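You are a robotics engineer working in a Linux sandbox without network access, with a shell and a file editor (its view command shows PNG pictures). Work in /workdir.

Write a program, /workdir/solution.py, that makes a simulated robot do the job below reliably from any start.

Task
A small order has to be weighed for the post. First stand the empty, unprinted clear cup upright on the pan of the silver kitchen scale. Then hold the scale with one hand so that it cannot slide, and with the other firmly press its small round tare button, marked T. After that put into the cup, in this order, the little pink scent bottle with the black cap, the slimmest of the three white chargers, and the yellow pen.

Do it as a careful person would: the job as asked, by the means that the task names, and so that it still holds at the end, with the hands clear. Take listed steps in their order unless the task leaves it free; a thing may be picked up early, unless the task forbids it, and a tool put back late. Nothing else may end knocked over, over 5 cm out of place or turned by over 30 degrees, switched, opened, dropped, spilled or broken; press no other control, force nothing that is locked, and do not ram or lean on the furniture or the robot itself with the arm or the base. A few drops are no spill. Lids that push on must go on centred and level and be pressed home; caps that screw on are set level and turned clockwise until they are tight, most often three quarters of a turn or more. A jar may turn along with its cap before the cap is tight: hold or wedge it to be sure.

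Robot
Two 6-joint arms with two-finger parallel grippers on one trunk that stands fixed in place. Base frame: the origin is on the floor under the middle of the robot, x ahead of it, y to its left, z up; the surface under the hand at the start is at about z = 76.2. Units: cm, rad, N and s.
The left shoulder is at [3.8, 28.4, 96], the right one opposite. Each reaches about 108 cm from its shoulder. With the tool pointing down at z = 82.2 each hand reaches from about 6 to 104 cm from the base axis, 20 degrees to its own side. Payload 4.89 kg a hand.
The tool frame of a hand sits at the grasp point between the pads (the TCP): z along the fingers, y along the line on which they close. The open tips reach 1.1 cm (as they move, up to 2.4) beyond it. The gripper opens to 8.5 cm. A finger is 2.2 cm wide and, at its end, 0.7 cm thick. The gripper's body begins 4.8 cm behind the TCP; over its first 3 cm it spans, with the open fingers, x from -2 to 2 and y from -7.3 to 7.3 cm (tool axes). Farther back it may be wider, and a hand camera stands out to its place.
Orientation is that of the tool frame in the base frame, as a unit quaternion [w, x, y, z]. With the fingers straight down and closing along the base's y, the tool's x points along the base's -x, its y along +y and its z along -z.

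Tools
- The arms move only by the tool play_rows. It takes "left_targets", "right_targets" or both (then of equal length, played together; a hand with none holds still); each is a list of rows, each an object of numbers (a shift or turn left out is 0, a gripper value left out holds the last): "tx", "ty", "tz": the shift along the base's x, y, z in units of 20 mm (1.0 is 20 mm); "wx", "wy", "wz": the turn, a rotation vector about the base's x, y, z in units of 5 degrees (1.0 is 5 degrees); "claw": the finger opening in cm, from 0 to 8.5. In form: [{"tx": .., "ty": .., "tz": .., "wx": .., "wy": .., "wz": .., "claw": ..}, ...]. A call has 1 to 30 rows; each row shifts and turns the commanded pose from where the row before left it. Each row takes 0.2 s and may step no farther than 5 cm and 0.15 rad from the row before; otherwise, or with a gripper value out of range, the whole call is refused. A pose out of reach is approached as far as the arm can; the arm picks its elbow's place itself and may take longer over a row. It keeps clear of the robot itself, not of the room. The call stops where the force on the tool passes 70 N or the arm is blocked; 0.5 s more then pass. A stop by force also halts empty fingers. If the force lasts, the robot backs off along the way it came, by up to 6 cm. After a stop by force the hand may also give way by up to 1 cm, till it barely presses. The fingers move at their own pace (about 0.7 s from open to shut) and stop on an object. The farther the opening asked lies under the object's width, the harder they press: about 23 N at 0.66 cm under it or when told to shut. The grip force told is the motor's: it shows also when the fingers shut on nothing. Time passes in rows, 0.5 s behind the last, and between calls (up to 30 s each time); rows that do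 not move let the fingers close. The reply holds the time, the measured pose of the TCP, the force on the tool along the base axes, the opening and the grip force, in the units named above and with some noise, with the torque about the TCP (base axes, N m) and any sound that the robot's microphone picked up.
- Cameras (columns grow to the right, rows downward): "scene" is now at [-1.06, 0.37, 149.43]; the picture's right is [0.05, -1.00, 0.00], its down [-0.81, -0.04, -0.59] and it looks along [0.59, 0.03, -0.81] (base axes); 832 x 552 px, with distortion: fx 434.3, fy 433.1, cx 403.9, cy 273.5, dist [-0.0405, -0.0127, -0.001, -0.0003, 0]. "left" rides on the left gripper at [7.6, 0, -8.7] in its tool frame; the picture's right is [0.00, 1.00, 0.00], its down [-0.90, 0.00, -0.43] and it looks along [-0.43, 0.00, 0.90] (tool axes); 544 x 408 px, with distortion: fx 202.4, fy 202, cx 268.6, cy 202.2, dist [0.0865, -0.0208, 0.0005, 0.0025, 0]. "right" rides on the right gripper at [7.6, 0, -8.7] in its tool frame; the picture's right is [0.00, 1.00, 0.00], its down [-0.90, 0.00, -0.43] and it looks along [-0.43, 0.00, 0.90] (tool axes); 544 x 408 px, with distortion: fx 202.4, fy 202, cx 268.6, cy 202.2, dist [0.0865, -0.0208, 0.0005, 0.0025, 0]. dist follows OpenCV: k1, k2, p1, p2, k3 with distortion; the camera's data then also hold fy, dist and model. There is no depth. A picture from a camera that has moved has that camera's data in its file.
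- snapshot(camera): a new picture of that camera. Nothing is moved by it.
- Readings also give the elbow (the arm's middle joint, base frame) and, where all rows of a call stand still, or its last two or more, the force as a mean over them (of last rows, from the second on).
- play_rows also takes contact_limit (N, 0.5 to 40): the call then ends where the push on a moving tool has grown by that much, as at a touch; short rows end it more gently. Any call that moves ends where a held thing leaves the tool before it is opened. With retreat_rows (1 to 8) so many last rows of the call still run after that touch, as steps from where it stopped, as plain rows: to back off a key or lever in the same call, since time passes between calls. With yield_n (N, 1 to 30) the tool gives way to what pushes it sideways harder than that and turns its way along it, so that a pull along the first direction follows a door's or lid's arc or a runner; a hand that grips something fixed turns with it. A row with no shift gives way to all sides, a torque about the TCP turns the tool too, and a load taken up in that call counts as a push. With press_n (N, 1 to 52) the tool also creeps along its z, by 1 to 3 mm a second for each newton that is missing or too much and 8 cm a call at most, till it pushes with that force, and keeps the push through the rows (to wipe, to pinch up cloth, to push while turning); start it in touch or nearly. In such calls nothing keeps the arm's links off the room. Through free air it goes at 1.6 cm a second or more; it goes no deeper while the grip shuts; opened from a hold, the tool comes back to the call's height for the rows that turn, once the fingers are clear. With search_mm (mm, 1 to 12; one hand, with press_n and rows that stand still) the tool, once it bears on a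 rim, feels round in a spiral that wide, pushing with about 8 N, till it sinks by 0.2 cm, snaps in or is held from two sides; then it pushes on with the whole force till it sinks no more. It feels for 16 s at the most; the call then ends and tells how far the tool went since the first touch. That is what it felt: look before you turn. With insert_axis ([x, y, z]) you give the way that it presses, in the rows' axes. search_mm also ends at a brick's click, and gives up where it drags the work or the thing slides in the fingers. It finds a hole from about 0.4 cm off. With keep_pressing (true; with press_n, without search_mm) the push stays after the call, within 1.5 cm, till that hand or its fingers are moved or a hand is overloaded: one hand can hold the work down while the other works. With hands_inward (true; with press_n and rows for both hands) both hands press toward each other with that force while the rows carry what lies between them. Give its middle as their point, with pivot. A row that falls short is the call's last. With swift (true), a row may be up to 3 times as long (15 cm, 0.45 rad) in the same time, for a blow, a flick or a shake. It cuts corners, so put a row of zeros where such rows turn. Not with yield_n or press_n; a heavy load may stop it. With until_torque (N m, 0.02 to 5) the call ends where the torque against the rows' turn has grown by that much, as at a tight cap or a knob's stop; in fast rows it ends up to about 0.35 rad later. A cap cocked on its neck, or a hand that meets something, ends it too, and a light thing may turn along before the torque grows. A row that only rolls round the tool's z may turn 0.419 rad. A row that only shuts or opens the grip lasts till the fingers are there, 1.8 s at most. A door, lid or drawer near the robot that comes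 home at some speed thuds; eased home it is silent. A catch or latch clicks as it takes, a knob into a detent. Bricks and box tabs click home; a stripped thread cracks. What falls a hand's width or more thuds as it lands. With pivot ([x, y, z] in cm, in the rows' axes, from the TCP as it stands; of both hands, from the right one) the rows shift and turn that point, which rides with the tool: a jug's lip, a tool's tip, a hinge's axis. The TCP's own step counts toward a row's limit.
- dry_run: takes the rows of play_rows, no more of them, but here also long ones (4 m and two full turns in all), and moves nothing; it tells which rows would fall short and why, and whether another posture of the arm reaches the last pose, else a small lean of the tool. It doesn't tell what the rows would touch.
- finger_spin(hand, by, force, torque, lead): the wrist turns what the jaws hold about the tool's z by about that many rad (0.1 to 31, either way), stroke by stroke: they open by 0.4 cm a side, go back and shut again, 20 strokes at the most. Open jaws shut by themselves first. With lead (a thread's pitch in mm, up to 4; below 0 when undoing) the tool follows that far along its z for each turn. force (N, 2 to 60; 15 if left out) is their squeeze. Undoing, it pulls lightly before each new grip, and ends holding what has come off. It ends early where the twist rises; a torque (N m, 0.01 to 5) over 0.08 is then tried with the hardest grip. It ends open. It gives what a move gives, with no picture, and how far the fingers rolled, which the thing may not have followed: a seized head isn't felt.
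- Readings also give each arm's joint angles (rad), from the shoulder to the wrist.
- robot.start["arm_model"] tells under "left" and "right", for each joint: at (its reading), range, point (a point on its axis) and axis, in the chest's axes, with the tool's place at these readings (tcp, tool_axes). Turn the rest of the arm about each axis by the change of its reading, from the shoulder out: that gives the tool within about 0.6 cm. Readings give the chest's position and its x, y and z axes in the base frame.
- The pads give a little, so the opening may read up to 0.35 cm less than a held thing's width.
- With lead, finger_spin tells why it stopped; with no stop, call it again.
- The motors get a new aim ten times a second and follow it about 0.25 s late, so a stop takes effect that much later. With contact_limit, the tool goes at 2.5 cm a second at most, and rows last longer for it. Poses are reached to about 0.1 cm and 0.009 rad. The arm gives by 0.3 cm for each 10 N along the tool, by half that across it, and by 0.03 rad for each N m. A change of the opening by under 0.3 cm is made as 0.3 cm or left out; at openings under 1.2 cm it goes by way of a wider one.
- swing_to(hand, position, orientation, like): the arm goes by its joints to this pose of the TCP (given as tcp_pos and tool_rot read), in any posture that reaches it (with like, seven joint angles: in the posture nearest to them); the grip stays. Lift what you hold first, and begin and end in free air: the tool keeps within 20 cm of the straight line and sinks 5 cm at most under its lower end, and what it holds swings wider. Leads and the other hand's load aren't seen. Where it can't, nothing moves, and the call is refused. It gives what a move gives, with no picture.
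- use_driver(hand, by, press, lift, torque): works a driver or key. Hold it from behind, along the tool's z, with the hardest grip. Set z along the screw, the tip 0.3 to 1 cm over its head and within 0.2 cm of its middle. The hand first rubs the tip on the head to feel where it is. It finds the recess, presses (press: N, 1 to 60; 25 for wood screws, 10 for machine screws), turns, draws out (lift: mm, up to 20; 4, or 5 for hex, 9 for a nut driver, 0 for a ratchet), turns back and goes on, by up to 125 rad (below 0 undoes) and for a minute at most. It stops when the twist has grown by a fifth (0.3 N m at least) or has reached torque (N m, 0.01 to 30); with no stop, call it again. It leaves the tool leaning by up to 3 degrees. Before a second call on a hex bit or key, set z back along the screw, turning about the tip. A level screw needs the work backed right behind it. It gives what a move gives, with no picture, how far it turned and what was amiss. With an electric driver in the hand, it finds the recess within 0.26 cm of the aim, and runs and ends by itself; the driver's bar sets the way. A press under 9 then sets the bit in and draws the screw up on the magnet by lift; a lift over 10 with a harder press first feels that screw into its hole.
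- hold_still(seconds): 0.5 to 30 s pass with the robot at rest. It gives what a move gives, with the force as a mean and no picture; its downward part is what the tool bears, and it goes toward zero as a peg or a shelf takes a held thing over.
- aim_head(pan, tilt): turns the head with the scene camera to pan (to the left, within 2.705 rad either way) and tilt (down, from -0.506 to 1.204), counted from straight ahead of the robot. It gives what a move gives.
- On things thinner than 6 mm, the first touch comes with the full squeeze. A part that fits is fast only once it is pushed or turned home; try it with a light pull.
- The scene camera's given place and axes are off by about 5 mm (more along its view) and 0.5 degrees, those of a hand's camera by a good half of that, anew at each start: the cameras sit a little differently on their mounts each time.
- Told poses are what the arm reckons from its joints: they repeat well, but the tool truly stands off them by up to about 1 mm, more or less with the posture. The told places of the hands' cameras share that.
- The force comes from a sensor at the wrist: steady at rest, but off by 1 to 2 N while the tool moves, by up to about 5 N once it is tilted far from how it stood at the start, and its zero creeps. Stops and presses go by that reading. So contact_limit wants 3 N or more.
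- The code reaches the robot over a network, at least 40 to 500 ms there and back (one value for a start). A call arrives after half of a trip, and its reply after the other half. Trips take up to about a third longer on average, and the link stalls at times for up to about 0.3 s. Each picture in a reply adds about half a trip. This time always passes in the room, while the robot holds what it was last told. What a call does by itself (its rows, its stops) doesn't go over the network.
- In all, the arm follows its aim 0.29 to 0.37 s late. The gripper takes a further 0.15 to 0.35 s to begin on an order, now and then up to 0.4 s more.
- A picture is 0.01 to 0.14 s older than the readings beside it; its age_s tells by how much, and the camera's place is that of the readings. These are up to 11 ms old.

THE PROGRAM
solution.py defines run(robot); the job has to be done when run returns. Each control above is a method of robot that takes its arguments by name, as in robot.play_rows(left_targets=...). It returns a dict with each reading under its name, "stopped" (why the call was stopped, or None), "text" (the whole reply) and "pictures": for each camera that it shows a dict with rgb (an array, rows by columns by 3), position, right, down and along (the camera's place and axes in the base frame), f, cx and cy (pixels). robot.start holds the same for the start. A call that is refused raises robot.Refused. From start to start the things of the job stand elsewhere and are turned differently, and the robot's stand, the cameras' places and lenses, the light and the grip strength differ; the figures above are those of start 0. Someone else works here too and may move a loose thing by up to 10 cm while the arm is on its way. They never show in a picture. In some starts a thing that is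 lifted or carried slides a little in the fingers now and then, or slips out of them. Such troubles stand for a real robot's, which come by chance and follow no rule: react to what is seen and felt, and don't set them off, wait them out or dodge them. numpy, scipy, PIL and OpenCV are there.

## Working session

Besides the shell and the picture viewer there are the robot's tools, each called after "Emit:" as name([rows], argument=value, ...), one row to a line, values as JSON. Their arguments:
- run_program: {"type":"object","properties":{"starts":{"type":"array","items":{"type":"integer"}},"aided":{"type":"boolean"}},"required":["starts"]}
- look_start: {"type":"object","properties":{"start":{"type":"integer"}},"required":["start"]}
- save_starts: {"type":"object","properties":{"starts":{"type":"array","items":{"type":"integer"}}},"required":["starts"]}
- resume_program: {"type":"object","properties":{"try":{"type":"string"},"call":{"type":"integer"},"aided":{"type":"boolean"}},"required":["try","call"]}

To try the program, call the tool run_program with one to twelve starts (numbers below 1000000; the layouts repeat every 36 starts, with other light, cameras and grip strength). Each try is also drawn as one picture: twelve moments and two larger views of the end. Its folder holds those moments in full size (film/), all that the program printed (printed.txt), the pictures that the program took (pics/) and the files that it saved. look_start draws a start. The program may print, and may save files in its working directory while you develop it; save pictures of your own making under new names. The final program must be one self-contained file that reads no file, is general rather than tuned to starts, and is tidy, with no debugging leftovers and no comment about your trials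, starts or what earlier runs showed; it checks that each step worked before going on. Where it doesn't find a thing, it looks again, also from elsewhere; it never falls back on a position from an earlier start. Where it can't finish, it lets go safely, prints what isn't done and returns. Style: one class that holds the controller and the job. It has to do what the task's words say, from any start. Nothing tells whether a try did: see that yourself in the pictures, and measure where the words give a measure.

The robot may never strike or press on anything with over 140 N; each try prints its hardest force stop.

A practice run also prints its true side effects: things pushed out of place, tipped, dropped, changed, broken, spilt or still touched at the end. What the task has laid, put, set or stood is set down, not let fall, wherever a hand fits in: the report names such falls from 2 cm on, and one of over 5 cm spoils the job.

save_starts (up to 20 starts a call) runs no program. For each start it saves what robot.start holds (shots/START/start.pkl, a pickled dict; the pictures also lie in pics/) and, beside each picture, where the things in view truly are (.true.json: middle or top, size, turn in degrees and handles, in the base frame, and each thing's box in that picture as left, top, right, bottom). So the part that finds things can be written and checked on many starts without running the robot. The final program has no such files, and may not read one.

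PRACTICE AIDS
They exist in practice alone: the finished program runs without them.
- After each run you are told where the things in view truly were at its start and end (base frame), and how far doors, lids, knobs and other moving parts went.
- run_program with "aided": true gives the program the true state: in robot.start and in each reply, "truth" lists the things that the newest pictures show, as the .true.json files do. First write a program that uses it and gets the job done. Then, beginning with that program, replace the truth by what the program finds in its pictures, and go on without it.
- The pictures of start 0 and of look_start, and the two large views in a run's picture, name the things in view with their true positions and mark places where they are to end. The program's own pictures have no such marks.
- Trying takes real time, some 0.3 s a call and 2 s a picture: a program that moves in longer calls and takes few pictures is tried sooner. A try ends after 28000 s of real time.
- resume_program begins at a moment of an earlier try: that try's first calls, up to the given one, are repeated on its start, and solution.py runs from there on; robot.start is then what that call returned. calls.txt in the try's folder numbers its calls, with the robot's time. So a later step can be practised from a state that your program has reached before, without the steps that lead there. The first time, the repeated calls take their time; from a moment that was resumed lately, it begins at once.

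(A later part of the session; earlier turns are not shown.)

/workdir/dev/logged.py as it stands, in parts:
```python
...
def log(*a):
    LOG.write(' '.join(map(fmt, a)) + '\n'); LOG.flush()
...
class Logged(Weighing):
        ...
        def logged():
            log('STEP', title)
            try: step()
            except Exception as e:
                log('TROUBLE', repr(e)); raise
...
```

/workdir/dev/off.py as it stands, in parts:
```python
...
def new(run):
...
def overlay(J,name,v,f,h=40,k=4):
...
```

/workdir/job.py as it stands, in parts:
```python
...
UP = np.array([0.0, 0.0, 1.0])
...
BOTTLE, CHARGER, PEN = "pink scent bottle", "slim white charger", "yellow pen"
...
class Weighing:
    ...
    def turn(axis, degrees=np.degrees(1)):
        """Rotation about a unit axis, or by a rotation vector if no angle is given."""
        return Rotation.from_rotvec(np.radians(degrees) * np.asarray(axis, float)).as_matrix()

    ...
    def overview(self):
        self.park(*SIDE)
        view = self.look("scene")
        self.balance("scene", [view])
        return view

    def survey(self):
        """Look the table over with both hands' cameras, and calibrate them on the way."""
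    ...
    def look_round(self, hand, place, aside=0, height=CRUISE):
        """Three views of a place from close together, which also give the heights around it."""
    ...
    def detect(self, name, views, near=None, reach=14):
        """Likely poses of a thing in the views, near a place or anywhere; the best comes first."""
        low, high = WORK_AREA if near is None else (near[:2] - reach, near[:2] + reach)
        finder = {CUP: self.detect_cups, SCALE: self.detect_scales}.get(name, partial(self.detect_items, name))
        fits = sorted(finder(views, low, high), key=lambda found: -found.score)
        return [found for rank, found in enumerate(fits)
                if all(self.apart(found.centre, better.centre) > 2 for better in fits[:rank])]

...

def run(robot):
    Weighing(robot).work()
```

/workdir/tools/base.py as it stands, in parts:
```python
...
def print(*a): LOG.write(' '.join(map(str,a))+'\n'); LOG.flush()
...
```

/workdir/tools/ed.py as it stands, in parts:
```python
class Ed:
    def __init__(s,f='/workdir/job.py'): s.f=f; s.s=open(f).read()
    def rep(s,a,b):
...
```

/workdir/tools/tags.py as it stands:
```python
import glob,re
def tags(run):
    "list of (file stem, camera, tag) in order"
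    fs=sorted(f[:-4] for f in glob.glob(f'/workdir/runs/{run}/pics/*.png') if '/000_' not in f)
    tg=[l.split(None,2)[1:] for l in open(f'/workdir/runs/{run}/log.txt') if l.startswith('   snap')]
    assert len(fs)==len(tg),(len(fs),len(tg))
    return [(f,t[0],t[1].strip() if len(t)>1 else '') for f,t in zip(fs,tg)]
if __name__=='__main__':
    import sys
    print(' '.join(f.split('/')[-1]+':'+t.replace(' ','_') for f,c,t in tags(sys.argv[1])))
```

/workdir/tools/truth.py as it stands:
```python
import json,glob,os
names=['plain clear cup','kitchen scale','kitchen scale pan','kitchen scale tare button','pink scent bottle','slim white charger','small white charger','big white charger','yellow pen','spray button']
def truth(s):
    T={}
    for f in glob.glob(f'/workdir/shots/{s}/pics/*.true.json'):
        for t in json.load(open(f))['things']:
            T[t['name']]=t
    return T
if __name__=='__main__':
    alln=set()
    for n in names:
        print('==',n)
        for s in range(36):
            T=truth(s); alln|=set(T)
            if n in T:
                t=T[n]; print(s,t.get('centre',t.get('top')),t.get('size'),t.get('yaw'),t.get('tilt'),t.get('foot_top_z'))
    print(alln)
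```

```bash
cd /workdir && grep -v "snap " runs/013_start3/log.txt | cut -c1-250 | sed -n '/STEP put the pink/,$p' | head -190
```

```text
STEP put the pink scent bottle into the cup
go l [48.0 52.0 112.0] [-0.0 -0.01 -1.0] e0.07 F [0.0 -0.5 1.2] w 8.53 t 165.0 
      TRUTH plain clear cup [49.8 -24.7 82.9] -> [33.4 12.5 84.7] -90.0 0
DETECT pink scent bottle 12 0.73 [88.48 42.05 79.44] [-0.02 -0.05 1.0] | 0.28 [88.61 39.99 78.44] [0.33 -0.94 -0.12] | 0.24 [72.88 34.54 80.51] [-0.99 0.01 0.1]
go l [78.29 39.04 105.0] [0.38 0.01 -0.93] e0.10 F [0.3 0.5 0.0] w 8.53 t 173.4 
go l [78.29 45.04 105.0] [0.39 -0.0 -0.92] e0.18 F [0.5 0.7 0.3] w 8.53 t 175.5 
go l [73.29 42.04 105.0] [0.38 -0.0 -0.92] e0.06 F [1.3 1.1 -0.5] w 8.53 t 176.8 
DETECT pink scent bottle 3 0.81 [88.61 42.11 79.26] [-0.04 -0.03 1.0]
RELEASE pink scent bottle [1.03 -0.6 -1.71] z [0.43 -0.25 -0.87] spot [1.3 -0.75] fall 2.86
GRASP pink scent bottle 0.81 [88.61 42.11 79.26] [-0.04 -0.03 1.0] -> [88.43 42.85 84.61] z [0.02 -0.55 -0.84] y [1.0 -0.02 0.04] w 2.5 cost 0.54
go l [87.97 42.46 105.0] [0.02 -0.54 -0.84] e0.09 F [-0.4 0.7 0.4] w 4.39 t 187.4 
go l [87.97 42.46 96.59] [0.02 -0.54 -0.84] e0.11 F [-0.1 -0.1 0.9] w 4.39 t 188.7 
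go l [88.25 42.7 89.1] [0.02 -0.55 -0.84] e0.09 F [0.5 0.5 1.1] w 4.39 t 190.7 
HOVER 0.78 [88.42 42.11 79.37]
go l [88.1 42.74 88.1] [0.02 -0.55 -0.84] e0.08 F [-0.1 -0.1 0.6] w 4.39 t 192.3 
go l [88.24 42.86 84.61] [0.02 -0.55 -0.84] e0.08 F [-0.1 0.4 1.0] w 4.39 t 195.2 
grip left 0 2.47 30.9 [0.2, 0.6, 1.0]
go l [88.02 42.68 88.59] [0.02 -0.54 -0.84] e0.09 F [0.2 0.1 0.6] w 0.0 t 198.2 stopped in row 3 (left hand): the held thing left the tool; the commanded pose is now the measured one
TROUBLE RuntimeError('the pink scent bottle slipped out of the fingers')
go l [88.04 42.73 105.0] [0.02 -0.54 -0.84] e0.05 F [-0.4 0.8 0.7] w 0.0 t 200.7 
STEP put the pink scent bottle into the cup
go l [33.35 1.07 105.0] [0.04 -0.04 -1.0] e0.09 F [1.9 0.2 0.7] w 8.53 t 204.9 
go l [38.12 4.7 105.0] [0.03 -0.05 -1.0] e0.05 F [0.5 -0.5 0.4] w 8.53 t 206.2 
go l [32.71 6.87 105.0] [0.03 -0.04 -1.0] e0.09 F [1.1 -0.9 -0.2] w 8.53 t 207.5 
DETECT scale 3 0.70 [33.98 10.48 78.0] [0.96 0.27 0.0] | 0.41 [16.68 -17.12 78.0] [1.0 -0.0 0.0] | 0.34 [29.18 17.13 78.0] [0.64 -0.76 -0.0]
DETECT clear cup 3 0.39 [33.41 12.38 91.61]  | 0.13 [32.36 8.22 91.51]  | 0.12 [41.31 19.56 91.26] 
DISPLAY max 0.63 width 2.9 diff 0.02
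go l [48.0 52.0 112.0] [0.0 -0.0 -1.0] e0.09 F [0.8 -1.4 0.3] w 8.53 t 214.8 
      TRUTH pink scent bottle [88.4 42.2 79.2] -> [87.5 42.5 79.2] -94.0 0
go l [77.2 39.63 105.0] [0.37 0.01 -0.93] e0.11 F [1.1 0.0 0.4] w 8.53 t 219.1 
go l [77.14 45.63 105.0] [0.38 0.01 -0.92] e0.16 F [1.2 0.6 0.4] w 8.53 t 221.1 
go l [72.17 42.59 105.0] [0.38 0.0 -0.92] e0.08 F [1.2 0.5 0.5] w 8.53 t 222.6 
DETECT pink scent bottle 3 0.80 [87.47 42.37 79.69] [-0.05 -0.03 1.0]
RELEASE pink scent bottle [1.03 -0.6 -1.71] z [0.43 -0.25 -0.87] spot [1.3 -0.75] fall 2.86
GRASP pink scent bottle 0.8 [87.47 42.37 79.69] [-0.05 -0.03 1.0] -> [87.06 43.15 85.02] z [0.13 -0.55 -0.83] y [0.99 0.15 0.05] w 2.5 cost 0.52
go l [86.46 42.85 105.0] [0.13 -0.54 -0.83] e0.10 F [0.4 0.7 0.3] w 4.39 t 232.7 
go l [86.46 42.85 97.0] [0.13 -0.54 -0.83] e0.10 F [0.4 0.7 1.8] w 4.39 t 233.9 
go l [86.84 43.04 89.51] [0.13 -0.54 -0.83] e0.06 F [0.6 0.2 1.2] w 4.39 t 235.9 
HOVER 0.71 [87.55 42.33 79.36]
go l [86.96 43.02 88.51] [0.13 -0.55 -0.83] e0.08 F [0.2 0.6 1.6] w 4.39 t 237.2 
go l [87.14 43.11 85.02] [0.13 -0.55 -0.83] e0.08 F [0.6 0.0 1.2] w 4.39 t 239.4 
grip left 0 2.55 30.4 [0.2, -0.1, 1.7]
go l [86.97 42.96 89.0] [0.13 -0.54 -0.83] e0.06 F [0.2 0.2 0.5] w 2.55 t 242.8 
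RELEASE pink scent bottle [1.1 -0.52 -1.51] z [0.43 -0.25 -0.87] spot [1.3 -0.75] fall 2.76
go l [86.96 42.99 109.04] [0.13 -0.54 -0.83] e0.10 F [-0.2 0.6 0.0] w 2.55 t 245.0 
go l [57.74 39.42 109.04] [0.13 -0.54 -0.83] e0.07 F [-0.6 0.3 0.4] w 2.55 t 247.7 
go l [34.52 11.86 103.29] [0.43 -0.26 -0.87] e0.10 F [0.2 0.4 0.1] w 2.55 t 250.9 
go l [34.52 11.86 103.29] [0.44 -0.25 -0.87] e0.10 F [0.8 0.7 0.2] w 2.55 t 251.8 
TRACK clear cup 0.2 0.54 [33.26 12.5 91.61]
go l [34.36 11.98 103.29] [0.44 -0.25 -0.87] e0.05 F [0.7 0.4 0.0] w 2.55 t 253.2 
go l [34.36 11.98 90.1] [0.44 -0.25 -0.87] e0.12 F [0.3 0.6 0.5] w 2.55 t 259.1 
grip left 3.35 3.35 0.0 [0.2, 0.8, 1.5]
go l [34.38 11.93 96.24] [0.44 -0.25 -0.87] e0.11 F [0.5 0.7 0.1] w 3.35 t 262.5 
go l [34.34 11.97 105.0] [0.44 -0.25 -0.87] e0.09 F [0.9 1.0 0.3] w 3.35 t 263.8 
go l [33.32 1.06 105.0] [0.04 -0.04 -1.0] e0.05 F [0.3 -0.8 0.5] w 8.53 t 265.7 
go l [38.09 4.69 105.0] [0.03 -0.04 -1.0] e0.03 F [0.2 -0.5 0.5] w 8.53 t 266.9 
go l [32.68 6.86 105.0] [0.03 -0.04 -1.0] e0.15 F [0.9 -0.9 -0.3] w 8.53 t 268.2 
DETECT scale 3 0.70 [33.99 10.43 78.0] [0.96 0.27 0.0] | 0.41 [16.71 -17.75 78.0] [1.0 -0.0 0.0] | 0.34 [30.01 16.01 78.0] [0.66 -0.75 -0.0]
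DETECT clear cup 3 0.38 [33.39 12.34 91.57]  | 0.13 [32.36 8.15 91.41]  | 0.11 [40.47 19.46 91.38] 
DISPLAY max 0.64 width 4.05 diff 0.69
DETECT pink scent bottle 3 0.23 [23.91 4.69 75.19] [0.09 0.17 0.98] | 0.17 [25.56 3.34 78.99] [-0.17 0.4 0.9] | 0.03 [43.31 12.76 78.49] [0.28 -0.95 -0.1]
STEP put the slim white charger into the cup
go l [48.0 52.0 112.0] [0.0 -0.01 -1.0] e0.15 F [0.9 -1.0 0.1] w 8.53 t 275.9 
      TRUTH pink scent bottle [87.5 42.5 79.2] -> [34.6 11.9 81.4] -43.0 0
DETECT slim white charger 18 0.77 [65.45 33.84 80.03] [-1.0 0.02 -0.01] | 0.76 [98.03 69.36 82.99] [-0.37 0.92 0.14] | 0.73 [100.31 73.63 80.87] [0.19 -0.96 -0.2] | 0.61 [68.29 -9.72 77.65] [0.08 -1.0 0.01] | 0.45 [103.39 76.2 78.44] [0.32 -0.95 0.0]
go l [61.96 31.29 105.0] [0.15 -0.01 -0.99] e0.08 F [0.6 -0.4 0.5] w 8.53 t 290.8 
go l [62.77 37.23 105.0] [0.15 -0.02 -0.99] e0.12 F [0.8 -0.4 0.2] w 8.53 t 293.0 
go l [57.41 34.94 105.0] [0.16 -0.02 -0.99] e0.09 F [1.2 -0.1 -0.1] w 8.53 t 294.2 
DETECT slim white charger 3 0.71 [64.77 33.95 79.77] [0.01 0.03 1.0] | 0.39 [63.92 25.34 81.36] [0.11 0.05 0.99] | 0.38 [70.44 31.62 85.02] [0.73 0.66 -0.21]
go l [64.18 29.73 105.0] [0.12 0.09 -0.99] e0.06 F [0.9 0.1 0.5] w 8.53 t 304.0 
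go l [60.55 34.51 105.0] [0.12 0.08 -0.99] e0.04 F [0.9 -1.1 0.6] w 8.53 t 305.2 
go l [58.38 29.1 105.0] [0.12 0.1 -0.99] e0.10 F [1.2 -0.6 0.0] w 8.53 t 306.5 
DETECT slim white charger 3 0.86 [65.77 34.18 79.2] [-1.0 0.01 -0.01] | 0.58 [77.64 26.64 81.25] [-0.03 -0.02 1.0]
RELEASE slim white charger [-1.3 0.75 1.9] z [-0.0 -0.0 -1.0] spot [-1.3 0.75] fall 12.23
GRASP slim white charger 0.86 [65.77 34.18 79.2] [-1.0 0.01 -0.01] -> [64.97 34.18 80.48] z [0.0 0.0 -1.0] y [-1.0 0.01 0.0] w 6.0 cost 4.32
go l [64.97 34.18 105.0] [0.0 -0.0 -1.0] e0.07 F [0.6 -0.5 0.5] w 7.12 t 316.8 
go l [64.97 34.18 92.48] [0.0 0.0 -1.0] e0.04 F [0.7 -1.0 0.6] w 7.12 t 318.5 
go l [64.97 34.18 84.98] [0.0 0.0 -1.0] e0.05 F [0.6 -0.8 0.4] w 7.12 t 320.4 
HOVER 0.72 [65.53 34.06 79.76]
go l [64.73 34.06 83.98] [0.0 0.0 -1.0] e0.07 F [0.5 -0.7 0.7] w 7.12 t 321.9 
go l [64.73 34.06 80.48] [0.0 -0.0 -1.0] e0.19 F [0.3 -1.2 1.7] w 7.12 t 324.2 touch
grip left 0 6.01 31.1 [1.4, -0.9, 6.9]
go l [64.85 34.05 84.95] [0.0 0.0 -1.0] e0.33 F [0.5 -0.9 -0.5] w 6.01 t 327.8 
RELEASE slim white charger [-1.38 0.64 2.02] z [-0.0 -0.0 -1.0] spot [-1.3 0.75] fall 12.47
go l [64.75 34.07 88.9] [0.0 0.0 -1.0] e0.02 F [1.4 -1.1 -0.8] w 6.01 t 329.3 
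go l [54.38 32.53 97.08] [0.0 0.0 -1.0] e0.10 F [1.7 -0.3 -0.5] w 6.01 t 330.9 
go l [32.02 12.98 97.08] [0.0 0.01 -1.0] e0.08 F [0.3 -0.2 -0.6] w 6.01 t 335.2 
go l [32.02 12.98 97.08] [0.0 -0.0 -1.0] e0.12 F [0.3 -0.2 -0.6] w 6.01 t 336.1 
TRACK clear cup 0.08 0.52 [33.39 12.42 91.57]
go l [32.02 13.06 97.08] [0.0 -0.0 -1.0] e0.06 F [0.7 -0.2 -0.1] w 6.01 t 337.3 
go l [32.02 13.06 93.59] [-0.0 -0.0 -1.0] e0.07 F [0.9 -1.2 0.7] w 6.01 t 339.4 
grip left 6.81 6.81 0.0 [0.9, -1.3, 0.6]
go l [31.97 13.04 99.55] [0.0 -0.0 -1.0] e0.07 F [0.5 -1.3 -0.8] w 6.81 t 342.6 
go l [31.95 13.04 105.0] [0.0 -0.0 -1.0] e0.10 F [0.2 -0.3 0.5] w 6.81 t 343.7 
go l [33.33 1.03 105.0] [0.03 -0.04 -1.0] e0.11 F [0.4 0.0 0.0] w 8.53 t 345.1 
go l [38.11 4.66 105.0] [0.03 -0.05 -1.0] e0.03 F [0.8 -0.5 0.8] w 8.53 t 346.4 
go l [32.7 6.83 105.0] [0.04 -0.04 -1.0] e0.04 F [0.8 -0.7 0.5] w 8.53 t 347.6 
DETECT scale 3 0.70 [34.01 10.45 78.0] [0.96 0.27 0.0] | 0.41 [16.7 -17.25 78.0] [1.0 -0.0 0.0] | 0.34 [28.93 17.5 78.0] [0.54 -0.84 -0.0]
DETECT clear cup 3 0.37 [33.2 12.6 91.57]  | 0.14 [32.5 8.09 91.43]  | 0.11 [28.84 15.89 89.62] 
DISPLAY max 0.65 width 3.85 diff 0.18
DETECT slim white charger 3 0.53 [40.19 2.24 76.99] [-0.14 -0.07 0.99] | 0.49 [37.61 1.09 77.01] [-0.96 -0.28 -0.02] | 0.48 [43.8 4.52 76.64] [-0.25 0.97 -0.0]
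STEP put the yellow pen into the cup
go l [48.0 52.0 112.0] [-0.0 -0.01 -1.0] e0.10 F [0.2 -1.4 0.5] w 8.53 t 358.0 
      TRUTH pink scent bottle [34.6 11.9 81.4] -> [35.0 11.7 81.4] -42.0 0
      TRUTH slim white charger [64.7 34.1 79.6] -> [32.8 13.0 79.4] 61.0 0
DETECT yellow pen 21 0.46 [84.79 8.66 78.37] [-0.84 0.04 0.54] | 0.41 [91.63 -70.6 77.02] [-0.27 0.96 0.07] | 0.31 [81.41 13.87 88.47] [0.99 -0.01 -0.16] | 0.29 [78.81 62.82 81.8] [0.45 0.88 -0.15] | 0.29 [90.98 10.22 79.6] [0.73 0.44 0.53] | 0.26 [9
go l [72.55 10.58 105.0] [0.37 -0.15 -0.92] e0.05 F [1.0 0.0 0.2] w 8.53 t 367.6 
go l [74.89 16.1 105.0] [0.38 -0.17 -0.91] e0.05 F [1.1 0.2 0.7] w 8.53 t 368.9 
      TRUTH big white charger [71.5 30.9 81.2] -> [70.9 30.9 81.2] -149.0 0
      TRUTH charger cable plug [75.1 33.0 81.2] -> [74.5 33.0 81.2] -149.0 0
go l [69.11 15.29 105.0] [0.38 -0.16 -0.91] e0.04 F [0.8 0.7 0.7] w 8.53 t 370.1 
DETECT yellow pen 3 0.51 [84.45 8.23 77.3] [-0.55 0.23 0.81] | 0.30 [95.23 3.1 84.26] [-0.65 -0.41 0.64] | 0.30 [92.72 4.79 86.09] [-0.62 -0.45 0.65]
go l [73.73 0.73 105.0] [0.38 0.15 -0.91] e0.04 F [1.2 0.0 0.3] w 8.53 t 376.5 
go l [71.51 6.3 105.0] [0.38 0.15 -0.91] e0.08 F [0.8 0.5 0.5] w 8.53 t 377.9 
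go l [67.98 1.67 105.0] [0.38 0.15 -0.91] e0.05 F [1.2 0.2 0.0] w 8.53 t 379.2 
DETECT yellow pen 3 0.59 [85.66 8.15 84.09] [0.44 0.14 0.89] | 0.32 [93.96 7.8 83.78] [-0.7 -0.36 0.62]
go l [79.81 14.64 105.0] [0.16 -0.38 -0.91] e0.12 F [0.1 0.0 1.0] w 8.53 t 388.1 
go l [85.37 16.88 105.0] [0.16 -0.39 -0.91] e0.07 F [0.3 0.1 1.0] w 8.53 t 389.4 
go l [80.72 20.4 105.0] [0.16 -0.39 -0.9] e0.02 F [0.2 0.0 -0.3] w 8.53 t 390.6 
      TRUTH short coiled cable [72.7 32.2 79.2] -> [72.2 32.2 79.2] -50.0 0
DETECT yellow pen 3 0.57 [82.93 7.34 82.8] [-0.02 0.6 0.8] | 0.42 [91.47 -4.56 85.14] [-0.04 1.0 -0.04]
go l [48.0 52.0 112.0] [0.0 -0.01 -1.0] e0.12 F [0.2 -0.4 0.5] w 8.53 t 399.0 
go r [76.55 -68.73 105.0] [0.43 -0.15 -0.89] e0.06 F [0.1 1.3 0.6] w 8.53 t 401.5 
      TRUTH mixed gum bag [80.3 50.0 80.8] -> [74.1 -81.1 80.7] -90.0 0
go r [78.45 -63.04 105.0] [0.44 -0.15 -0.89] e0.08 F [-0.2 0.4 1.4] w 8.53 t 402.8 
go r [72.75 -64.3 105.0] [0.44 -0.14 -0.89] e0.04 F [0.2 1.1 1.3] w 8.53 t 404.0 
DETECT yellow pen 3 0.39 [91.78 -70.87 77.52] [-0.39 0.91 0.15] | 0.39 [93.22 -73.4 76.51] [0.24 -0.97 -0.05] | 0.27 [90.73 -67.9 78.07] [-0.63 0.35 0.69]
go r [48.0 -52.0 112.0] [0.01 -0.0 -1.0] e0.17 F [1.3 0.6 -0.5] w 8.53 t 411.3 
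go l [76.85 12.37 105.0] [0.33 -0.13 -0.93] e0.04 F [0.9 0.9 0.7] w 8.53 t 414.6 
go l [78.94 17.99 105.0] [0.35 -0.13 -0.93] e0.16 F [1.2 0.6 0.3] w 8.53 t 416.0 
go l [73.21 16.93 105.0] [0.34 -0.13 -0.93] e0.10 F [0.9 0.4 0.8] w 8.53 t 417.2 
DETECT yellow pen 3 0.47 [84.26 8.21 77.47] [-0.45 0.27 0.85] | 0.28 [94.91 0.79 85.04] [-0.69 0.28 0.67]
go l [73.7 0.79 105.0] [0.38 0.15 -0.91] e0.08 F [1.3 -0.1 0.4] w 8.53 t 424.7 
go l [71.48 6.37 105.0] [0.38 0.15 -0.91] e0.09 F [1.3 -0.1 0.2] w 8.53 t 426.0 
go l [67.94 1.74 105.0] [0.39 0.16 -0.91] e0.09 F [1.0 0.3 0.8] w 8.53 t 427.2 
DETECT yellow pen 3 0.56 [88.14 8.98 84.18] [0.83 0.31 0.46] | 0.36 [93.82 7.01 84.19] [-0.8 0.46 0.38]
go l [81.97 15.8 105.0] [0.17 -0.4 -0.9] e0.05 F [0.6 0.2 1.2] w 8.53 t 435.6 
go l [87.49 18.15 105.0] [0.17 -0.4 -0.9] e0.06 F [-0.3 0.2 1.4] w 8.53 t 436.8 
go l [82.77 21.58 105.0] [0.18 -0.41 -0.9] e0.16 F [1.2 0.5 0.1] w 8.53 t 438.0 
DETECT yellow pen 3 0.57 [83.28 7.34 82.77] [-0.05 0.65 0.76] | 0.48 [89.45 10.51 80.29] [0.84 0.34 0.43]
go l [54.0 28.0 110.0] [0.18 0.0 -0.98] e0.14 F [1.0 -0.1 0.7] w 8.53 t 446.5 
go l [62.0 8.0 108.0] [0.12 0.17 -0.98] e0.07 F [1.0 -0.7 0.1] w 8.53 t 450.0 
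go l [76.0 14.0 113.0] [0.38 0.27 -0.89] e0.07 F [1.1 -0.4 -0.5] w 8.53 t 451.8 
go l [74.0 28.0 112.0] [0.43 -0.0 -0.9] e0.11 F [0.8 -0.3 0.0] w 8.53 t 453.9 
go l [68.0 42.0 110.0] [0.17 -0.2 -0.96] e0.10 F [0.4 -0.4 0.8] w 8.53 t 457.1 
      TRUTH mixed gum bag [74.1 -81.1 80.7] -> [80.3 50.0 80.8] -90.0 0
go l [66.0 28.0 106.0] [0.0 0.01 -1.0] e0.08 F [0.2 0.0 0.7] w 8.53 t 459.8 
mount left [-0.04 -0.23 0.07 0.4 -0.31 0.06]
go l [48.0 52.0 112.0] [0.01 0.0 -1.0] e0.09 F [1.2 -0.6 0.3] w 8.53 t 464.5 
go r [54.0 -28.0 110.0] [0.17 -0.01 -0.99] e0.09 F [-0.1 0.2 0.8] w 8.53 t 466.6 
go r [62.0 -8.0 108.0] [0.13 -0.17 -0.98] e0.17 F [0.0 0.2 0.2] w 8.53 t 469.3 
go r [76.0 -14.0 113.0] [0.38 -0.27 -0.89] e0.15 F [-0.2 1.2 0.1] w 8.53 t 471.2 
go r [74.0 -28.0 112.0] [0.43 -0.0 -0.9] e0.07 F [-0.4 1.1 0.5] w 8.53 t 473.2 
go r [68.0 -42.0 110.0] [0.17 0.2 -0.97] e0.06 F [0.1 0.8 0.4] w 8.53 t 475.7 
go r [66.0 -28.0 106.0] [0.0 -0.01 -1.0] e0.08 F [0.6 1.1 0.6] w 8.53 t 478.3 
mount right [0.06 0.11 0.09 -0.33 0.43 0.01]
DETECT yellow pen 12 0.77 [98.31 33.82 89.22] [0.11 -0.21 0.97] | 0.39 [89.43 9.36 78.79] [0.63 0.45 0.64] | 0.33 [91.48 -3.07 84.81] [0.0 -0.99 0.11] | 0.27 [95.7 2.8 83.64] [-0.47 -0.7 0.54]
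go r [48.0 -52.0 112.0] [0.01 -0.0 -1.0] e0.10 F [0.1 0.3 0.6] w 8.53 t 488.0 
go l [92.36 31.34 105.0] [0.47 -0.04 -0.88] e0.08 F [1.1 0.4 -0.1] w 8.53 t 491.4 
go l [92.89 37.32 105.0] [0.48 -0.05 -0.88] e0.05 F [0.4 0.4 -0.1] w 8.53 t 492.6 
go l [87.65 34.77 105.0] [0.48 -0.04 -0.88] e0.08 F [1.0 1.0 0.2] w 8.53 t 493.9 
DETECT yellow pen 3 0.81 [98.08 33.75 89.38] [0.12 -0.19 0.97]
RELEASE yellow pen [0.01 -2.1 1.25] z [0.62 -0.17 -0.77] spot [-1.05 -1.82] fall 0.0
GRASP yellow pen 0.81 [98.08 33.75 89.38] [0.12 -0.19 0.97] -> [97.05 32.98 90.41] z [0.61 0.46 -0.64] y [-0.43 0.88 0.22] w 1.1 cost 1.38
go l [98.49 30.7 105.0] [0.61 0.46 -0.65] e0.12 F [1.1 0.9 -0.4] w 2.99 t 501.0 
go l [98.49 30.7 102.11] [0.61 0.47 -0.64] e0.10 F [1.6 0.1 -0.4] w 2.99 t 502.1 
go l [97.59 32.13 94.8] [0.61 0.47 -0.64] e0.04 F [1.6 1.0 -0.3] w 2.99 t 504.0 
HOVER 0.78 [98.16 33.76 89.26]
go l [97.54 32.32 93.82] [0.61 0.47 -0.64] e0.09 F [0.8 0.9 -0.8] w 2.99 t 505.3 
go l [97.12 32.99 90.41] [0.61 0.47 -0.64] e0.08 F [1.8 0.7 0.0] w 2.99 t 507.4 
grip left 0 1.09 30.7 [1.3, 2.2, 0.5]
go l [98.7 30.48 103.11] [0.61 0.47 -0.64] e0.04 F [1.5 1.3 -0.4] w 1.09 t 511.8 
RELEASE yellow pen [0.13 -2.09 1.39] z [0.62 -0.17 -0.77] spot [-1.05 -1.82] fall 0.0
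go l [98.68 30.51 107.61] [0.61 0.47 -0.64] e0.04 F [1.4 0.1 -0.9] w 1.09 t 513.2 
go l [78.0 8.51 108.9] [0.61 0.47 -0.64] e0.07 F [1.6 1.3 -0.8] w 1.09 t 516.1 
go l [33.33 10.5 108.9] [0.62 -0.17 -0.77] e0.11 F [1.5 0.9 0.6] w 1.09 t 519.7 
go l [33.33 10.5 108.9] [0.62 -0.16 -0.76] e0.09 F [0.9 1.2 0.0] w 1.09 t 520.6 
TRACK clear cup 0.29 0.62 [32.91 12.6 91.57]
go l [33.04 10.51 108.9] [0.63 -0.16 -0.76] e0.12 F [0.9 1.2 -0.1] w 1.09 t 521.9 
go l [33.04 10.51 92.75] [0.62 -0.16 -0.76] e1.76 F [0.9 0.9 1.3] w 1.09 t 528.6 touch
grip left 1.89 1.87 0.1 [0.4, 1.5, 0.1]
go l [32.97 10.49 103.45] [0.62 -0.16 -0.76] e0.06 F [1.5 0.7 -0.5] w 1.87 t 532.2 
go l [33.01 10.54 105.0] [0.62 -0.16 -0.76] e0.01 F [0.4 1.5 -0.1] w 1.87 t 533.1 
go l [33.34 1.05 105.0] [0.03 -0.04 -1.0] e0.07 F [0.6 0.1 0.5] w 8.53 t 535.4 
go l [38.12 4.68 105.0] [0.03 -0.05 -1.0] e0.06 F [0.5 -0.6 -0.4] w 8.53 t 536.6 
go l [32.71 6.84 105.0] [0.04 -0.04 -1.0] e0.03 F [-0.1 -0.7 0.0] w 8.53 t 537.9 
DETECT scale 3 0.70 [33.85 10.59 78.0] [0.96 0.27 0.0] | 0.40 [16.74 -17.04 78.0] [1.0 0.01 0.0] | 0.34 [29.93 16.1 78.0] [0.67 -0.75 -0.0]
DETECT clear cup 3 0.35 [33.05 12.69 91.29]  | 0.12 [40.9 19.57 91.35]  | 0.12 [32.34 8.23 91.24] 
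DISPLAY max 0.68 width 4.0 diff 0.16
DETECT yellow pen 3 0.80 [36.37 10.06 90.98] [0.46 -0.04 0.89]
```

```bash
cd /workdir && cat dev/data.py; cat > dev/t1.py <<'E'
from off import *
rows=[]
for run,name,place,key in (('013_start17',CHARGER,(104,-8,78),'seek'),('013_start4',PEN,(85,-1.5,83),'seek')):
    J=new(run); I=J.idx('seek','look_round')
    I=[n for n in I if np.linalg.norm(J.v(n).eye[:2]-place[:2])<32][:9] if name==CHARGER else [n for n in I if 'add' in J.snaps[n]['tag']][6:15]
    if name==CHARGER: I=[n for n in J.idx('seek','look_round','add')][3:12]
    row=[]
    for k in range(0,9,3):
        V=[J.v(n) for n in I[k:k+3]]; f=J.detect(name,V,np.array(place,float))[0]
        row+=[overlay(J,name,v,f,40,3) for v in V[:2]]
    rows.append(np.hstack(row))
cv2.imwrite('/workdir/view/a.png',np.vstack(rows))
E
cd dev && python t1.py
```

```text
from vis0 import *
import pickle
from truth import truth
M=pickle.load(open('/workdir/dev/mounts.pkl','rb'))
def T(s):
    if s==3: return dict(cup=np.array([49.8,-24.7,82.9]),scale=np.array([34.0,10.6,77.1]),yaw=16,bottle=np.array([88.4,42.2,79.2]),charger=np.array([64.7,34.1,79.6]),pen=np.array([97.5,34.9,84.4]),desk=0,axis=unit(np.array([.117,-.19,.975])))
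    t=truth(s); g=lambda n:np.array(t[n]['centre'])
    d=(t['slim white charger']['yaw']-180+180)%360-180
    return dict(cup=g('plain clear cup'),scale=g('kitchen scale'),yaw=t['kitchen scale']['yaw'],bottle=g('pink scent bottle'),charger=g('slim white charger'),pen=g('yellow pen'),desk=d,axis=turn(np.radians(d)*UP)@unit(np.array([.117,-.19,.975])))
def views(run,pred):
    return [make(f,M.get((run,c),np.zeros(6))) for f,c,t in tags(run) if pred(c,t)]
```

View /workdir/view/a.png

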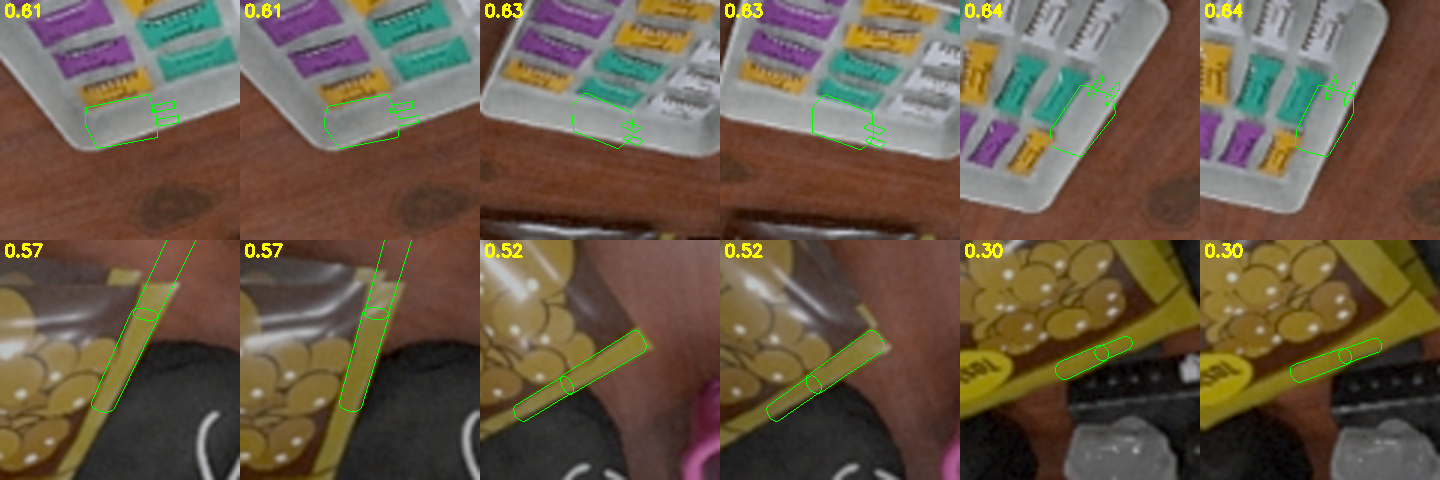

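```bash
cd /workdir && cat > dev/collect.py <<'E'


class Collect(Logged):
    def job(s):
        s.survey(); s.scene = s.overview()
        T = {k: v['c'] for k, v in s.T.items()}
        d = (s.T[CHARGER]['yaw'] - 180 + 180) % 360 - 180
        def desk(x, y): return np.r_[(T[CHARGER] + s.turn(UP, d) @ [x - 59.7, y - 29.1, 0])[:2], 79]
        for place, asides in ((T[BOTTLE], (0, -45)), (T[PEN] + 5 * UP, (0, 45, -45)), (T[CHARGER], (0, 45)), (desk(86, 0), (0,)), (desk(90, 62), (0,)), (desk(62, 55), (0,)), (desk(60, -12), (0,))):
            for a in asides:
                try: s.look_round('left', place, a)
                except RuntimeError as e: log('TROUBLE', e)
        for place in (desk(60, -20), desk(62, -55), desk(85, -55), desk(86, -15)):
            try: s.look_round('right', place, 0)
            except RuntimeError as e: log('TROUBLE', e)
    def work(s):
        try: s.job()
        except Exception: log(traceback.format_exc()); print(traceback.format_exc()[-500:])
        pickle.dump(dict(snaps=s.snaps, mount=s.mount, gain=s.gain, inks=s.inks), open('snaps.pkl', 'wb'))

def run(robot):
    Collect(robot).work()
E
cat > tools/build.py <<'E'
import sys
s=open('/workdir/job.py').read()
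if sys.argv[1]!='clean':
    s=s[:s.index('\n\ndef run(robot):')]+open('/workdir/dev/logged.py').read()
    if sys.argv[1]!='dev': s+=open('/workdir/dev/%s.py'%sys.argv[1]).read()
open('/workdir/solution.py','w').write(s)
E
python tools/build.py collect
```

```text
(no output)
```

Emit:
run_program(starts=[1001,1002,1004,1013,1019,1024,1025,1061], aided=true)

```text
start 1001: the program ran to its end; ended at 181 s after 119 calls; force stops 0; side effects: none; picture: runs/014_start1001/film.png
truly, at the start (base frame, cm): 
truly, at the end (base frame, cm): plain clear cup middle [42.0, -23.2, 82.9], turned -109.0 degrees; kitchen scale pan top [38.1, 10.3, 78.0], turned -136.0 degrees; kitchen scale middle [36.8, 11.6, 77.1], turned -136.0 degrees; kitchen scale tare button middle [26.9, 14.0, 78.1], slid to -0.0 (shut 0.0, open 0.2); pink scent bottle middle [88.4, 42.2, 79.2], turned -90.0 degrees; slim white charger middle [64.7, 34.1, 79.6], turned 180.0 degrees; yellow pen middle [97.5, 34.9, 84.4], turned -91.0 degrees; gum packet middle [66.4, -12.9, 76.9], turned -94.0 degrees; gum packet middle [63.5, -12.9, 76.9], turned -97.0 degrees; gum packet middle [66.4, -7.0, 76.9], turned -95.0 degrees; gum packet middle [60.6, -12.9, 76.9], turned -92.0 degrees; gum packet middle [63.5, -7.0, 76.9], turned -92.0 degrees; white gum tray middle [62.0, -7.0, 77.7], turned -90.0 degrees; brown crisp bag middle [91.2, -0.5, 82.9], turned -74.0 degrees; gum packet middle [60.6, -7.0, 76.9], turned -83.0 degrees; gum packet middle [57.7, -12.9, 76.9], turned -93.0 degrees
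truly, parts that move: kitchen scale tare button slides from 0 (shut) to 2 (open) mm: -0 at the start, -0 to -0 on the way, -0 at the end; spray button slides from 0 (shut) to 6 (open) mm: -0 at the start, -0 to -0 on the way, -0 at the end

start 1002: the program ran to its end; ended at 185 s after 119 calls; force stops 0; side effects: none; picture: runs/014_start1002/film.png
truly, at the start (base frame, cm): plain clear cup middle [26.8, -24.2, 82.9], turned -35.0 degrees; kitchen scale pan top [32.9, 7.7, 78.0], turned 73.0 degrees; kitchen scale middle [34.6, 7.2, 77.1], turned 73.0 degrees; kitchen scale tare button middle [44.4, 9.9, 78.1], slid to -0.0 (shut 0.0, open 0.2); pink scent bottle middle [83.4, 37.2, 79.2], turned -90.0 degrees; slim white charger middle [59.7, 29.1, 79.6], turned 180.0 degrees; yellow pen middle [92.5, 29.9, 84.4], turned -91.0 degrees; spray button middle [80.7, 32.0, 98.0], slid to -0.0 (shut 0.0, open 0.6); small white charger middle [59.3, 20.4, 80.5], turned 80.0 degrees; gum packet middle [52.7, -12.0, 76.9], turned -81.0 degrees; long coiled cable middle [58.5, 20.0, 80.0], turned -90.0 degrees; big white charger middle [66.5, 25.9, 81.2], turned -149.0 degrees; big mostly teal gum bag middle [65.0, 44.2, 82.5], turned -90.0 degrees; gum packet middle [52.7, -17.9, 76.9], turned -93.0 degrees; narrow coiled cable middle [53.7, 22.5, 78.4], turned 90.0 degrees; black mouse middle [57.2, 35.1, 78.0], turned -87.0 degrees
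truly, at the end (base frame, cm): plain clear cup middle [26.8, -24.2, 82.9], turned -35.0 degrees; kitchen scale pan top [32.9, 7.7, 78.0], turned 73.0 degrees; kitchen scale middle [34.6, 7.2, 77.1], turned 73.0 degrees; kitchen scale tare button middle [44.4, 9.9, 78.1], slid to -0.0 (shut 0.0, open 0.2); pink scent bottle middle [83.4, 37.2, 79.2], turned -90.0 degrees; slim white charger middle [59.7, 29.1, 79.6], turned 180.0 degrees; yellow pen middle [92.5, 29.9, 84.4], turned -91.0 degrees; gum packet middle [61.4, -17.9, 76.9], turned -94.0 degrees; gum packet middle [61.4, -12.0, 76.9], turned -95.0 degrees; gum packet middle [58.5, -17.9, 76.9], turned -97.0 degrees; brown crisp bag middle [86.2, -5.5, 82.9], turned -74.0 degrees; gum packet middle [58.5, -12.0, 76.9], turned -92.0 degrees; gum packet middle [55.6, -17.9, 76.9], turned -92.0 degrees; white gum tray middle [57.0, -12.0, 77.7], turned -90.0 degrees; gum packet middle [61.4, -6.1, 76.9], turned -90.0 degrees; gum packet middle [55.6, -12.0, 76.9], turned -83.0 degrees
truly, parts that move: kitchen scale tare button slides from 0 (shut) to 2 (open) mm: -0 at the start, -0 to -0 on the way, -0 at the end; spray button slides from 0 (shut) to 6 (open) mm: -0 at the start, -0 to -0 on the way, -0 at the end

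start 1004: the program ran to its end; ended at 177 s after 119 calls; force stops 0; side effects: none; picture: runs/014_start1004/film.png
truly, at the start (base frame, cm): 
truly, at the end (base frame, cm): plain clear cup middle [37.8, -38.6, 82.9], turned 15.0 degrees; kitchen scale pan top [33.5, 1.4, 78.0], turned 63.0 degrees; kitchen scale middle [35.1, 0.6, 77.1], turned 63.0 degrees; kitchen scale tare button middle [45.3, 1.5, 78.1], slid to -0.0 (shut 0.0, open 0.2); pink scent bottle middle [88.4, 37.2, 79.2], turned -90.0 degrees; slim white charger middle [64.7, 29.1, 79.6], turned 180.0 degrees; yellow pen middle [97.5, 29.9, 84.4], turned -91.0 degrees; gum packet middle [66.4, -17.9, 76.9], turned -94.0 degrees; gum packet middle [63.5, -17.9, 76.9], turned -97.0 degrees; gum packet middle [66.4, -12.0, 76.9], turned -95.0 degrees; gum packet middle [63.5, -12.0, 76.9], turned -92.0 degrees; gum packet middle [60.6, -17.9, 76.9], turned -92.0 degrees; white gum tray middle [62.0, -12.0, 77.7], turned -90.0 degrees; brown crisp bag middle [91.2, -5.5, 82.9], turned -74.0 degrees; gum packet middle [60.6, -12.0, 76.9], turned -83.0 degrees; gum packet middle [66.4, -6.1, 76.9], turned -90.0 degrees
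truly, parts that move: kitchen scale tare button slides from 0 (shut) to 2 (open) mm: -0 at the start, -0 to -0 on the way, -0 at the end; spray button slides from 0 (shut) to 6 (open) mm: -0 at the start, -0 to -0 on the way, -0 at the end

start 1013: the program ran to its end; ended at 165 s after 119 calls; force stops 0; side effects: none; picture: runs/014_start1013/film.png
truly, at the start (base frame, cm): plain clear cup middle [29.4, -29.8, 82.9], turned -171.0 degrees; kitchen scale pan top [32.0, 7.0, 78.0], turned -173.0 degrees; kitchen scale middle [31.8, 8.8, 77.1], turned -173.0 degrees; kitchen scale tare button middle [25.3, 16.6, 78.1], slid to -0.0 (shut 0.0, open 0.2); pink scent bottle middle [83.4, 37.2, 79.2], turned -90.0 degrees; slim white charger middle [59.7, 29.1, 79.6], turned 180.0 degrees; yellow pen middle [92.5, 29.9, 84.4], turned -91.0 degrees; spray button middle [80.7, 32.0, 98.0], slid to -0.0 (shut 0.0, open 0.6); small white charger middle [59.3, 20.4, 80.5], turned 80.0 degrees; big white charger middle [66.5, 25.8, 81.2], turned -149.0 degrees; long coiled cable middle [58.5, 20.0, 80.0], turned -90.0 degrees; narrow coiled cable middle [53.7, 22.5, 78.4], turned 90.0 degrees; charger cable plug middle [70.1, 28.0, 81.2], turned -149.0 degrees; magenta basket middle [62.7, 21.4, 79.9], turned -90.0 degrees; black mouse middle [57.2, 35.1, 78.0], turned -87.0 degrees; flat white case middle [54.4, 22.8, 77.3], turned -90.0 degrees
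truly, at the end (base frame, cm): plain clear cup middle [29.4, -29.8, 82.9], turned -171.0 degrees; kitchen scale pan top [32.0, 7.0, 78.0], turned -173.0 degrees; kitchen scale middle [31.8, 8.8, 77.1], turned -173.0 degrees; kitchen scale tare button middle [25.3, 16.6, 78.1], slid to -0.0 (shut 0.0, open 0.2); pink scent bottle middle [83.4, 37.2, 79.2], turned -90.0 degrees; slim white charger middle [59.7, 29.1, 79.6], turned 180.0 degrees; yellow pen middle [92.5, 29.9, 84.4], turned -91.0 degrees; gum packet middle [61.3, -17.9, 76.9], turned -94.0 degrees; gum packet middle [61.3, -12.0, 76.9], turned -95.0 degrees; gum packet middle [58.4, -17.9, 76.9], turned -97.0 degrees; brown crisp bag middle [86.2, -5.5, 82.9], turned -74.0 degrees; gum packet middle [58.4, -12.0, 76.9], turned -92.0 degrees; gum packet middle [55.5, -17.9, 76.9], turned -92.0 degrees; white gum tray middle [57.0, -12.0, 77.7], turned -90.0 degrees; gum packet middle [61.3, -6.1, 76.9], turned -90.0 degrees; gum packet middle [55.5, -12.0, 76.9], turned -83.0 degrees
truly, parts that move: kitchen scale tare button slides from 0 (shut) to 2 (open) mm: -0 at the start, -0 to -0 on the way, -0 at the end; spray button slides from 0 (shut) to 6 (open) mm: -0 at the start, -0 to -0 on the way, -0 at the end

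start 1019: the program ran to its end; ended at 168 s after 119 calls; force stops 0; side effects: none; picture: runs/014_start1019/film.png
truly, at the start (base frame, cm): plain clear cup middle [26.9, -31.1, 82.9], turned 28.0 degrees; kitchen scale pan top [32.1, 1.2, 78.0], turned 101.0 degrees; kitchen scale middle [33.9, 1.5, 77.1], turned 101.0 degrees; kitchen scale tare button middle [41.3, 8.5, 78.1], slid to -0.0 (shut 0.0, open 0.2); pink scent bottle middle [83.4, 37.2, 79.2], turned -90.0 degrees; slim white charger middle [59.7, 29.1, 79.6], turned 180.0 degrees; yellow pen middle [92.5, 29.9, 84.4], turned -91.0 degrees; small white charger middle [59.3, 20.4, 80.5], turned 80.0 degrees; long coiled cable middle [58.5, 20.0, 80.0], turned -90.0 degrees; narrow coiled cable middle [53.7, 22.5, 78.4], turned 90.0 degrees; spray button middle [80.7, 32.0, 98.0], slid to -0.0 (shut 0.0, open 0.6); flat white case middle [54.4, 22.8, 77.3], turned -90.0 degrees; big white charger middle [66.5, 25.8, 81.2], turned -149.0 degrees; lime plastic token middle [48.2, 22.4, 76.4], turned -90.0 degrees; black mouse middle [57.2, 35.1, 78.0], turned -87.0 degrees; magenta basket middle [62.7, 21.4, 79.9], turned -90.0 degrees
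truly, at the end (base frame, cm): plain clear cup middle [26.9, -31.1, 82.9], turned 28.0 degrees; kitchen scale pan top [32.1, 1.2, 78.0], turned 101.0 degrees; kitchen scale middle [33.9, 1.5, 77.1], turned 101.0 degrees; kitchen scale tare button middle [41.3, 8.5, 78.1], slid to -0.0 (shut 0.0, open 0.2); pink scent bottle middle [83.4, 37.2, 79.2], turned -90.0 degrees; slim white charger middle [59.7, 29.1, 79.6], turned 180.0 degrees; yellow pen middle [92.5, 29.9, 84.4], turned -91.0 degrees; gum packet middle [61.3, -17.9, 76.9], turned -94.0 degrees; brown crisp bag middle [86.2, -5.5, 82.9], turned -74.0 degrees; gum packet middle [61.3, -12.0, 76.9], turned -95.0 degrees; gum packet middle [58.4, -17.9, 76.9], turned -97.0 degrees; gum packet middle [58.4, -12.0, 76.9], turned -92.0 degrees; gum packet middle [55.5, -17.9, 76.9], turned -92.0 degrees; white gum tray middle [57.0, -12.0, 77.7], turned -90.0 degrees; gum packet middle [61.3, -6.1, 76.9], turned -90.0 degrees; gum packet middle [55.5, -12.0, 76.9], turned -83.0 degrees
truly, parts that move: kitchen scale tare button slides from 0 (shut) to 2 (open) mm: -0 at the start, -0 to -0 on the way, -0 at the end; spray button slides from 0 (shut) to 6 (open) mm: -0 at the start, -0 to -0 on the way, -0 at the end

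start 1024: the program ran to its end; ended at 167 s after 119 calls; force stops 0; side effects: none; picture: runs/014_start1024/film.png
truly, at the start (base frame, cm): 
truly, at the end (base frame, cm): plain clear cup middle [47.1, -27.0, 82.9], turned 104.0 degrees; kitchen scale pan top [38.8, 11.7, 78.0], turned 7.0 degrees; kitchen scale middle [39.0, 9.9, 77.1], turned 7.0 degrees; kitchen scale tare button middle [45.5, 2.0, 78.1], slid to -0.0 (shut 0.0, open 0.2); pink scent bottle middle [88.4, 37.2, 79.2], turned -90.0 degrees; slim white charger middle [64.7, 29.1, 79.6], turned 180.0 degrees; yellow pen middle [97.5, 29.9, 84.4], turned -91.0 degrees; gum packet middle [66.3, -17.9, 76.9], turned -94.0 degrees; gum packet middle [63.4, -17.9, 76.9], turned -97.0 degrees; gum packet middle [66.3, -12.0, 76.9], turned -95.0 degrees; gum packet middle [63.4, -12.0, 76.9], turned -92.0 degrees; gum packet middle [60.5, -17.9, 76.9], turned -92.0 degrees; white gum tray middle [62.0, -12.0, 77.7], turned -90.0 degrees; brown crisp bag middle [91.2, -5.5, 82.9], turned -74.0 degrees; gum packet middle [60.5, -12.0, 76.9], turned -83.0 degrees; gum packet middle [66.3, -6.1, 76.9], turned -90.0 degrees
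truly, parts that move: kitchen scale tare button slides from 0 (shut) to 2 (open) mm: -0 at the start, -0 to -0 on the way, -0 at the end; spray button slides from 0 (shut) to 6 (open) mm: -0 at the start, -0 to -0 on the way, -0 at the end

start 1025: the program ran to its end; ended at 214 s after 119 calls; force stops 0; side effects: keyboard tipped; white file was pushed out of place; torn carton was pushed out of place; gum orange was pushed out of place; gum white was pushed out of place; gum orange was pushed out of place; picture: runs/014_start1025/film.png
truly, at the start (base frame, cm): plain clear cup middle [96.5, -48.7, 82.9], turned 147.0 degrees; kitchen scale pan top [72.1, -19.4, 78.0], turned 141.0 degrees; kitchen scale middle [73.3, -18.0, 77.1], turned 141.0 degrees; kitchen scale tare button middle [74.4, -7.8, 78.1], slid to -0.0 (shut 0.0, open 0.2); pink scent bottle middle [82.2, 42.9, 79.2], turned -45.0 degrees; slim white charger middle [71.1, 20.4, 79.6], turned -135.0 degrees; yellow pen middle [93.8, 44.1, 84.4], turned -46.0 degrees
truly, at the end (base frame, cm): 
truly, parts that move: kitchen scale tare button slides from 0 (shut) to 2 (open) mm: -0 at the start, -0 to -0 on the way, -0 at the end; spray button slides from 0 (shut) to 6 (open) mm: -0 at the start, -0 to -0 on the way, -0 at the end

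start 1061: the program ran to its end; ended at 166 s after 119 calls; force stops 0; side effects: keyboard tipped; gum purple was pushed out of place; gum orange was pushed out of place; white file was pushed out of place; torn carton was pushed out of place; gum orange was pushed out of place; picture: runs/014_start1061/film.png
truly, at the start (base frame, cm): plain clear cup middle [96.5, -48.7, 82.9], turned 147.0 degrees; kitchen scale pan top [72.1, -19.4, 78.0], turned 141.0 degrees; kitchen scale middle [73.3, -18.0, 77.1], turned 141.0 degrees; kitchen scale tare button middle [74.4, -7.8, 78.1], slid to -0.0 (shut 0.0, open 0.2); pink scent bottle middle [82.2, 42.9, 79.2], turned -45.0 degrees; slim white charger middle [71.1, 20.4, 79.6], turned -135.0 degrees; yellow pen middle [93.8, 44.1, 84.4], turned -46.0 degrees; spray button middle [83.9, 37.3, 98.0], slid to -0.0 (shut 0.0, open 0.6); big mostly teal gum bag middle [64.3, 34.8, 82.5], turned -45.0 degrees; black mouse middle [65.1, 22.8, 78.0], turned -42.0 degrees; narrow coiled cable middle [71.6, 11.5, 78.4], turned 135.0 degrees; big white charger middle [78.3, 22.9, 81.2], turned -104.0 degrees; small white charger middle [77.0, 13.9, 80.5], turned 125.0 degrees; long coiled cable middle [76.7, 13.1, 80.0], turned -45.0 degrees; flat white case middle [71.8, 12.2, 77.3], turned -45.0 degrees; charger cable plug middle [79.2, 26.9, 81.2], turned -104.0 degrees
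truly, at the end (base frame, cm): 
truly, parts that move: kitchen scale tare button slides from 0 (shut) to 2 (open) mm: -0 at the start, -0 to -0 on the way, -0 at the end; spray button slides from 0 (shut) to 6 (open) mm: -0 at the start, -0 to -0 on the way, -0 at the end
```

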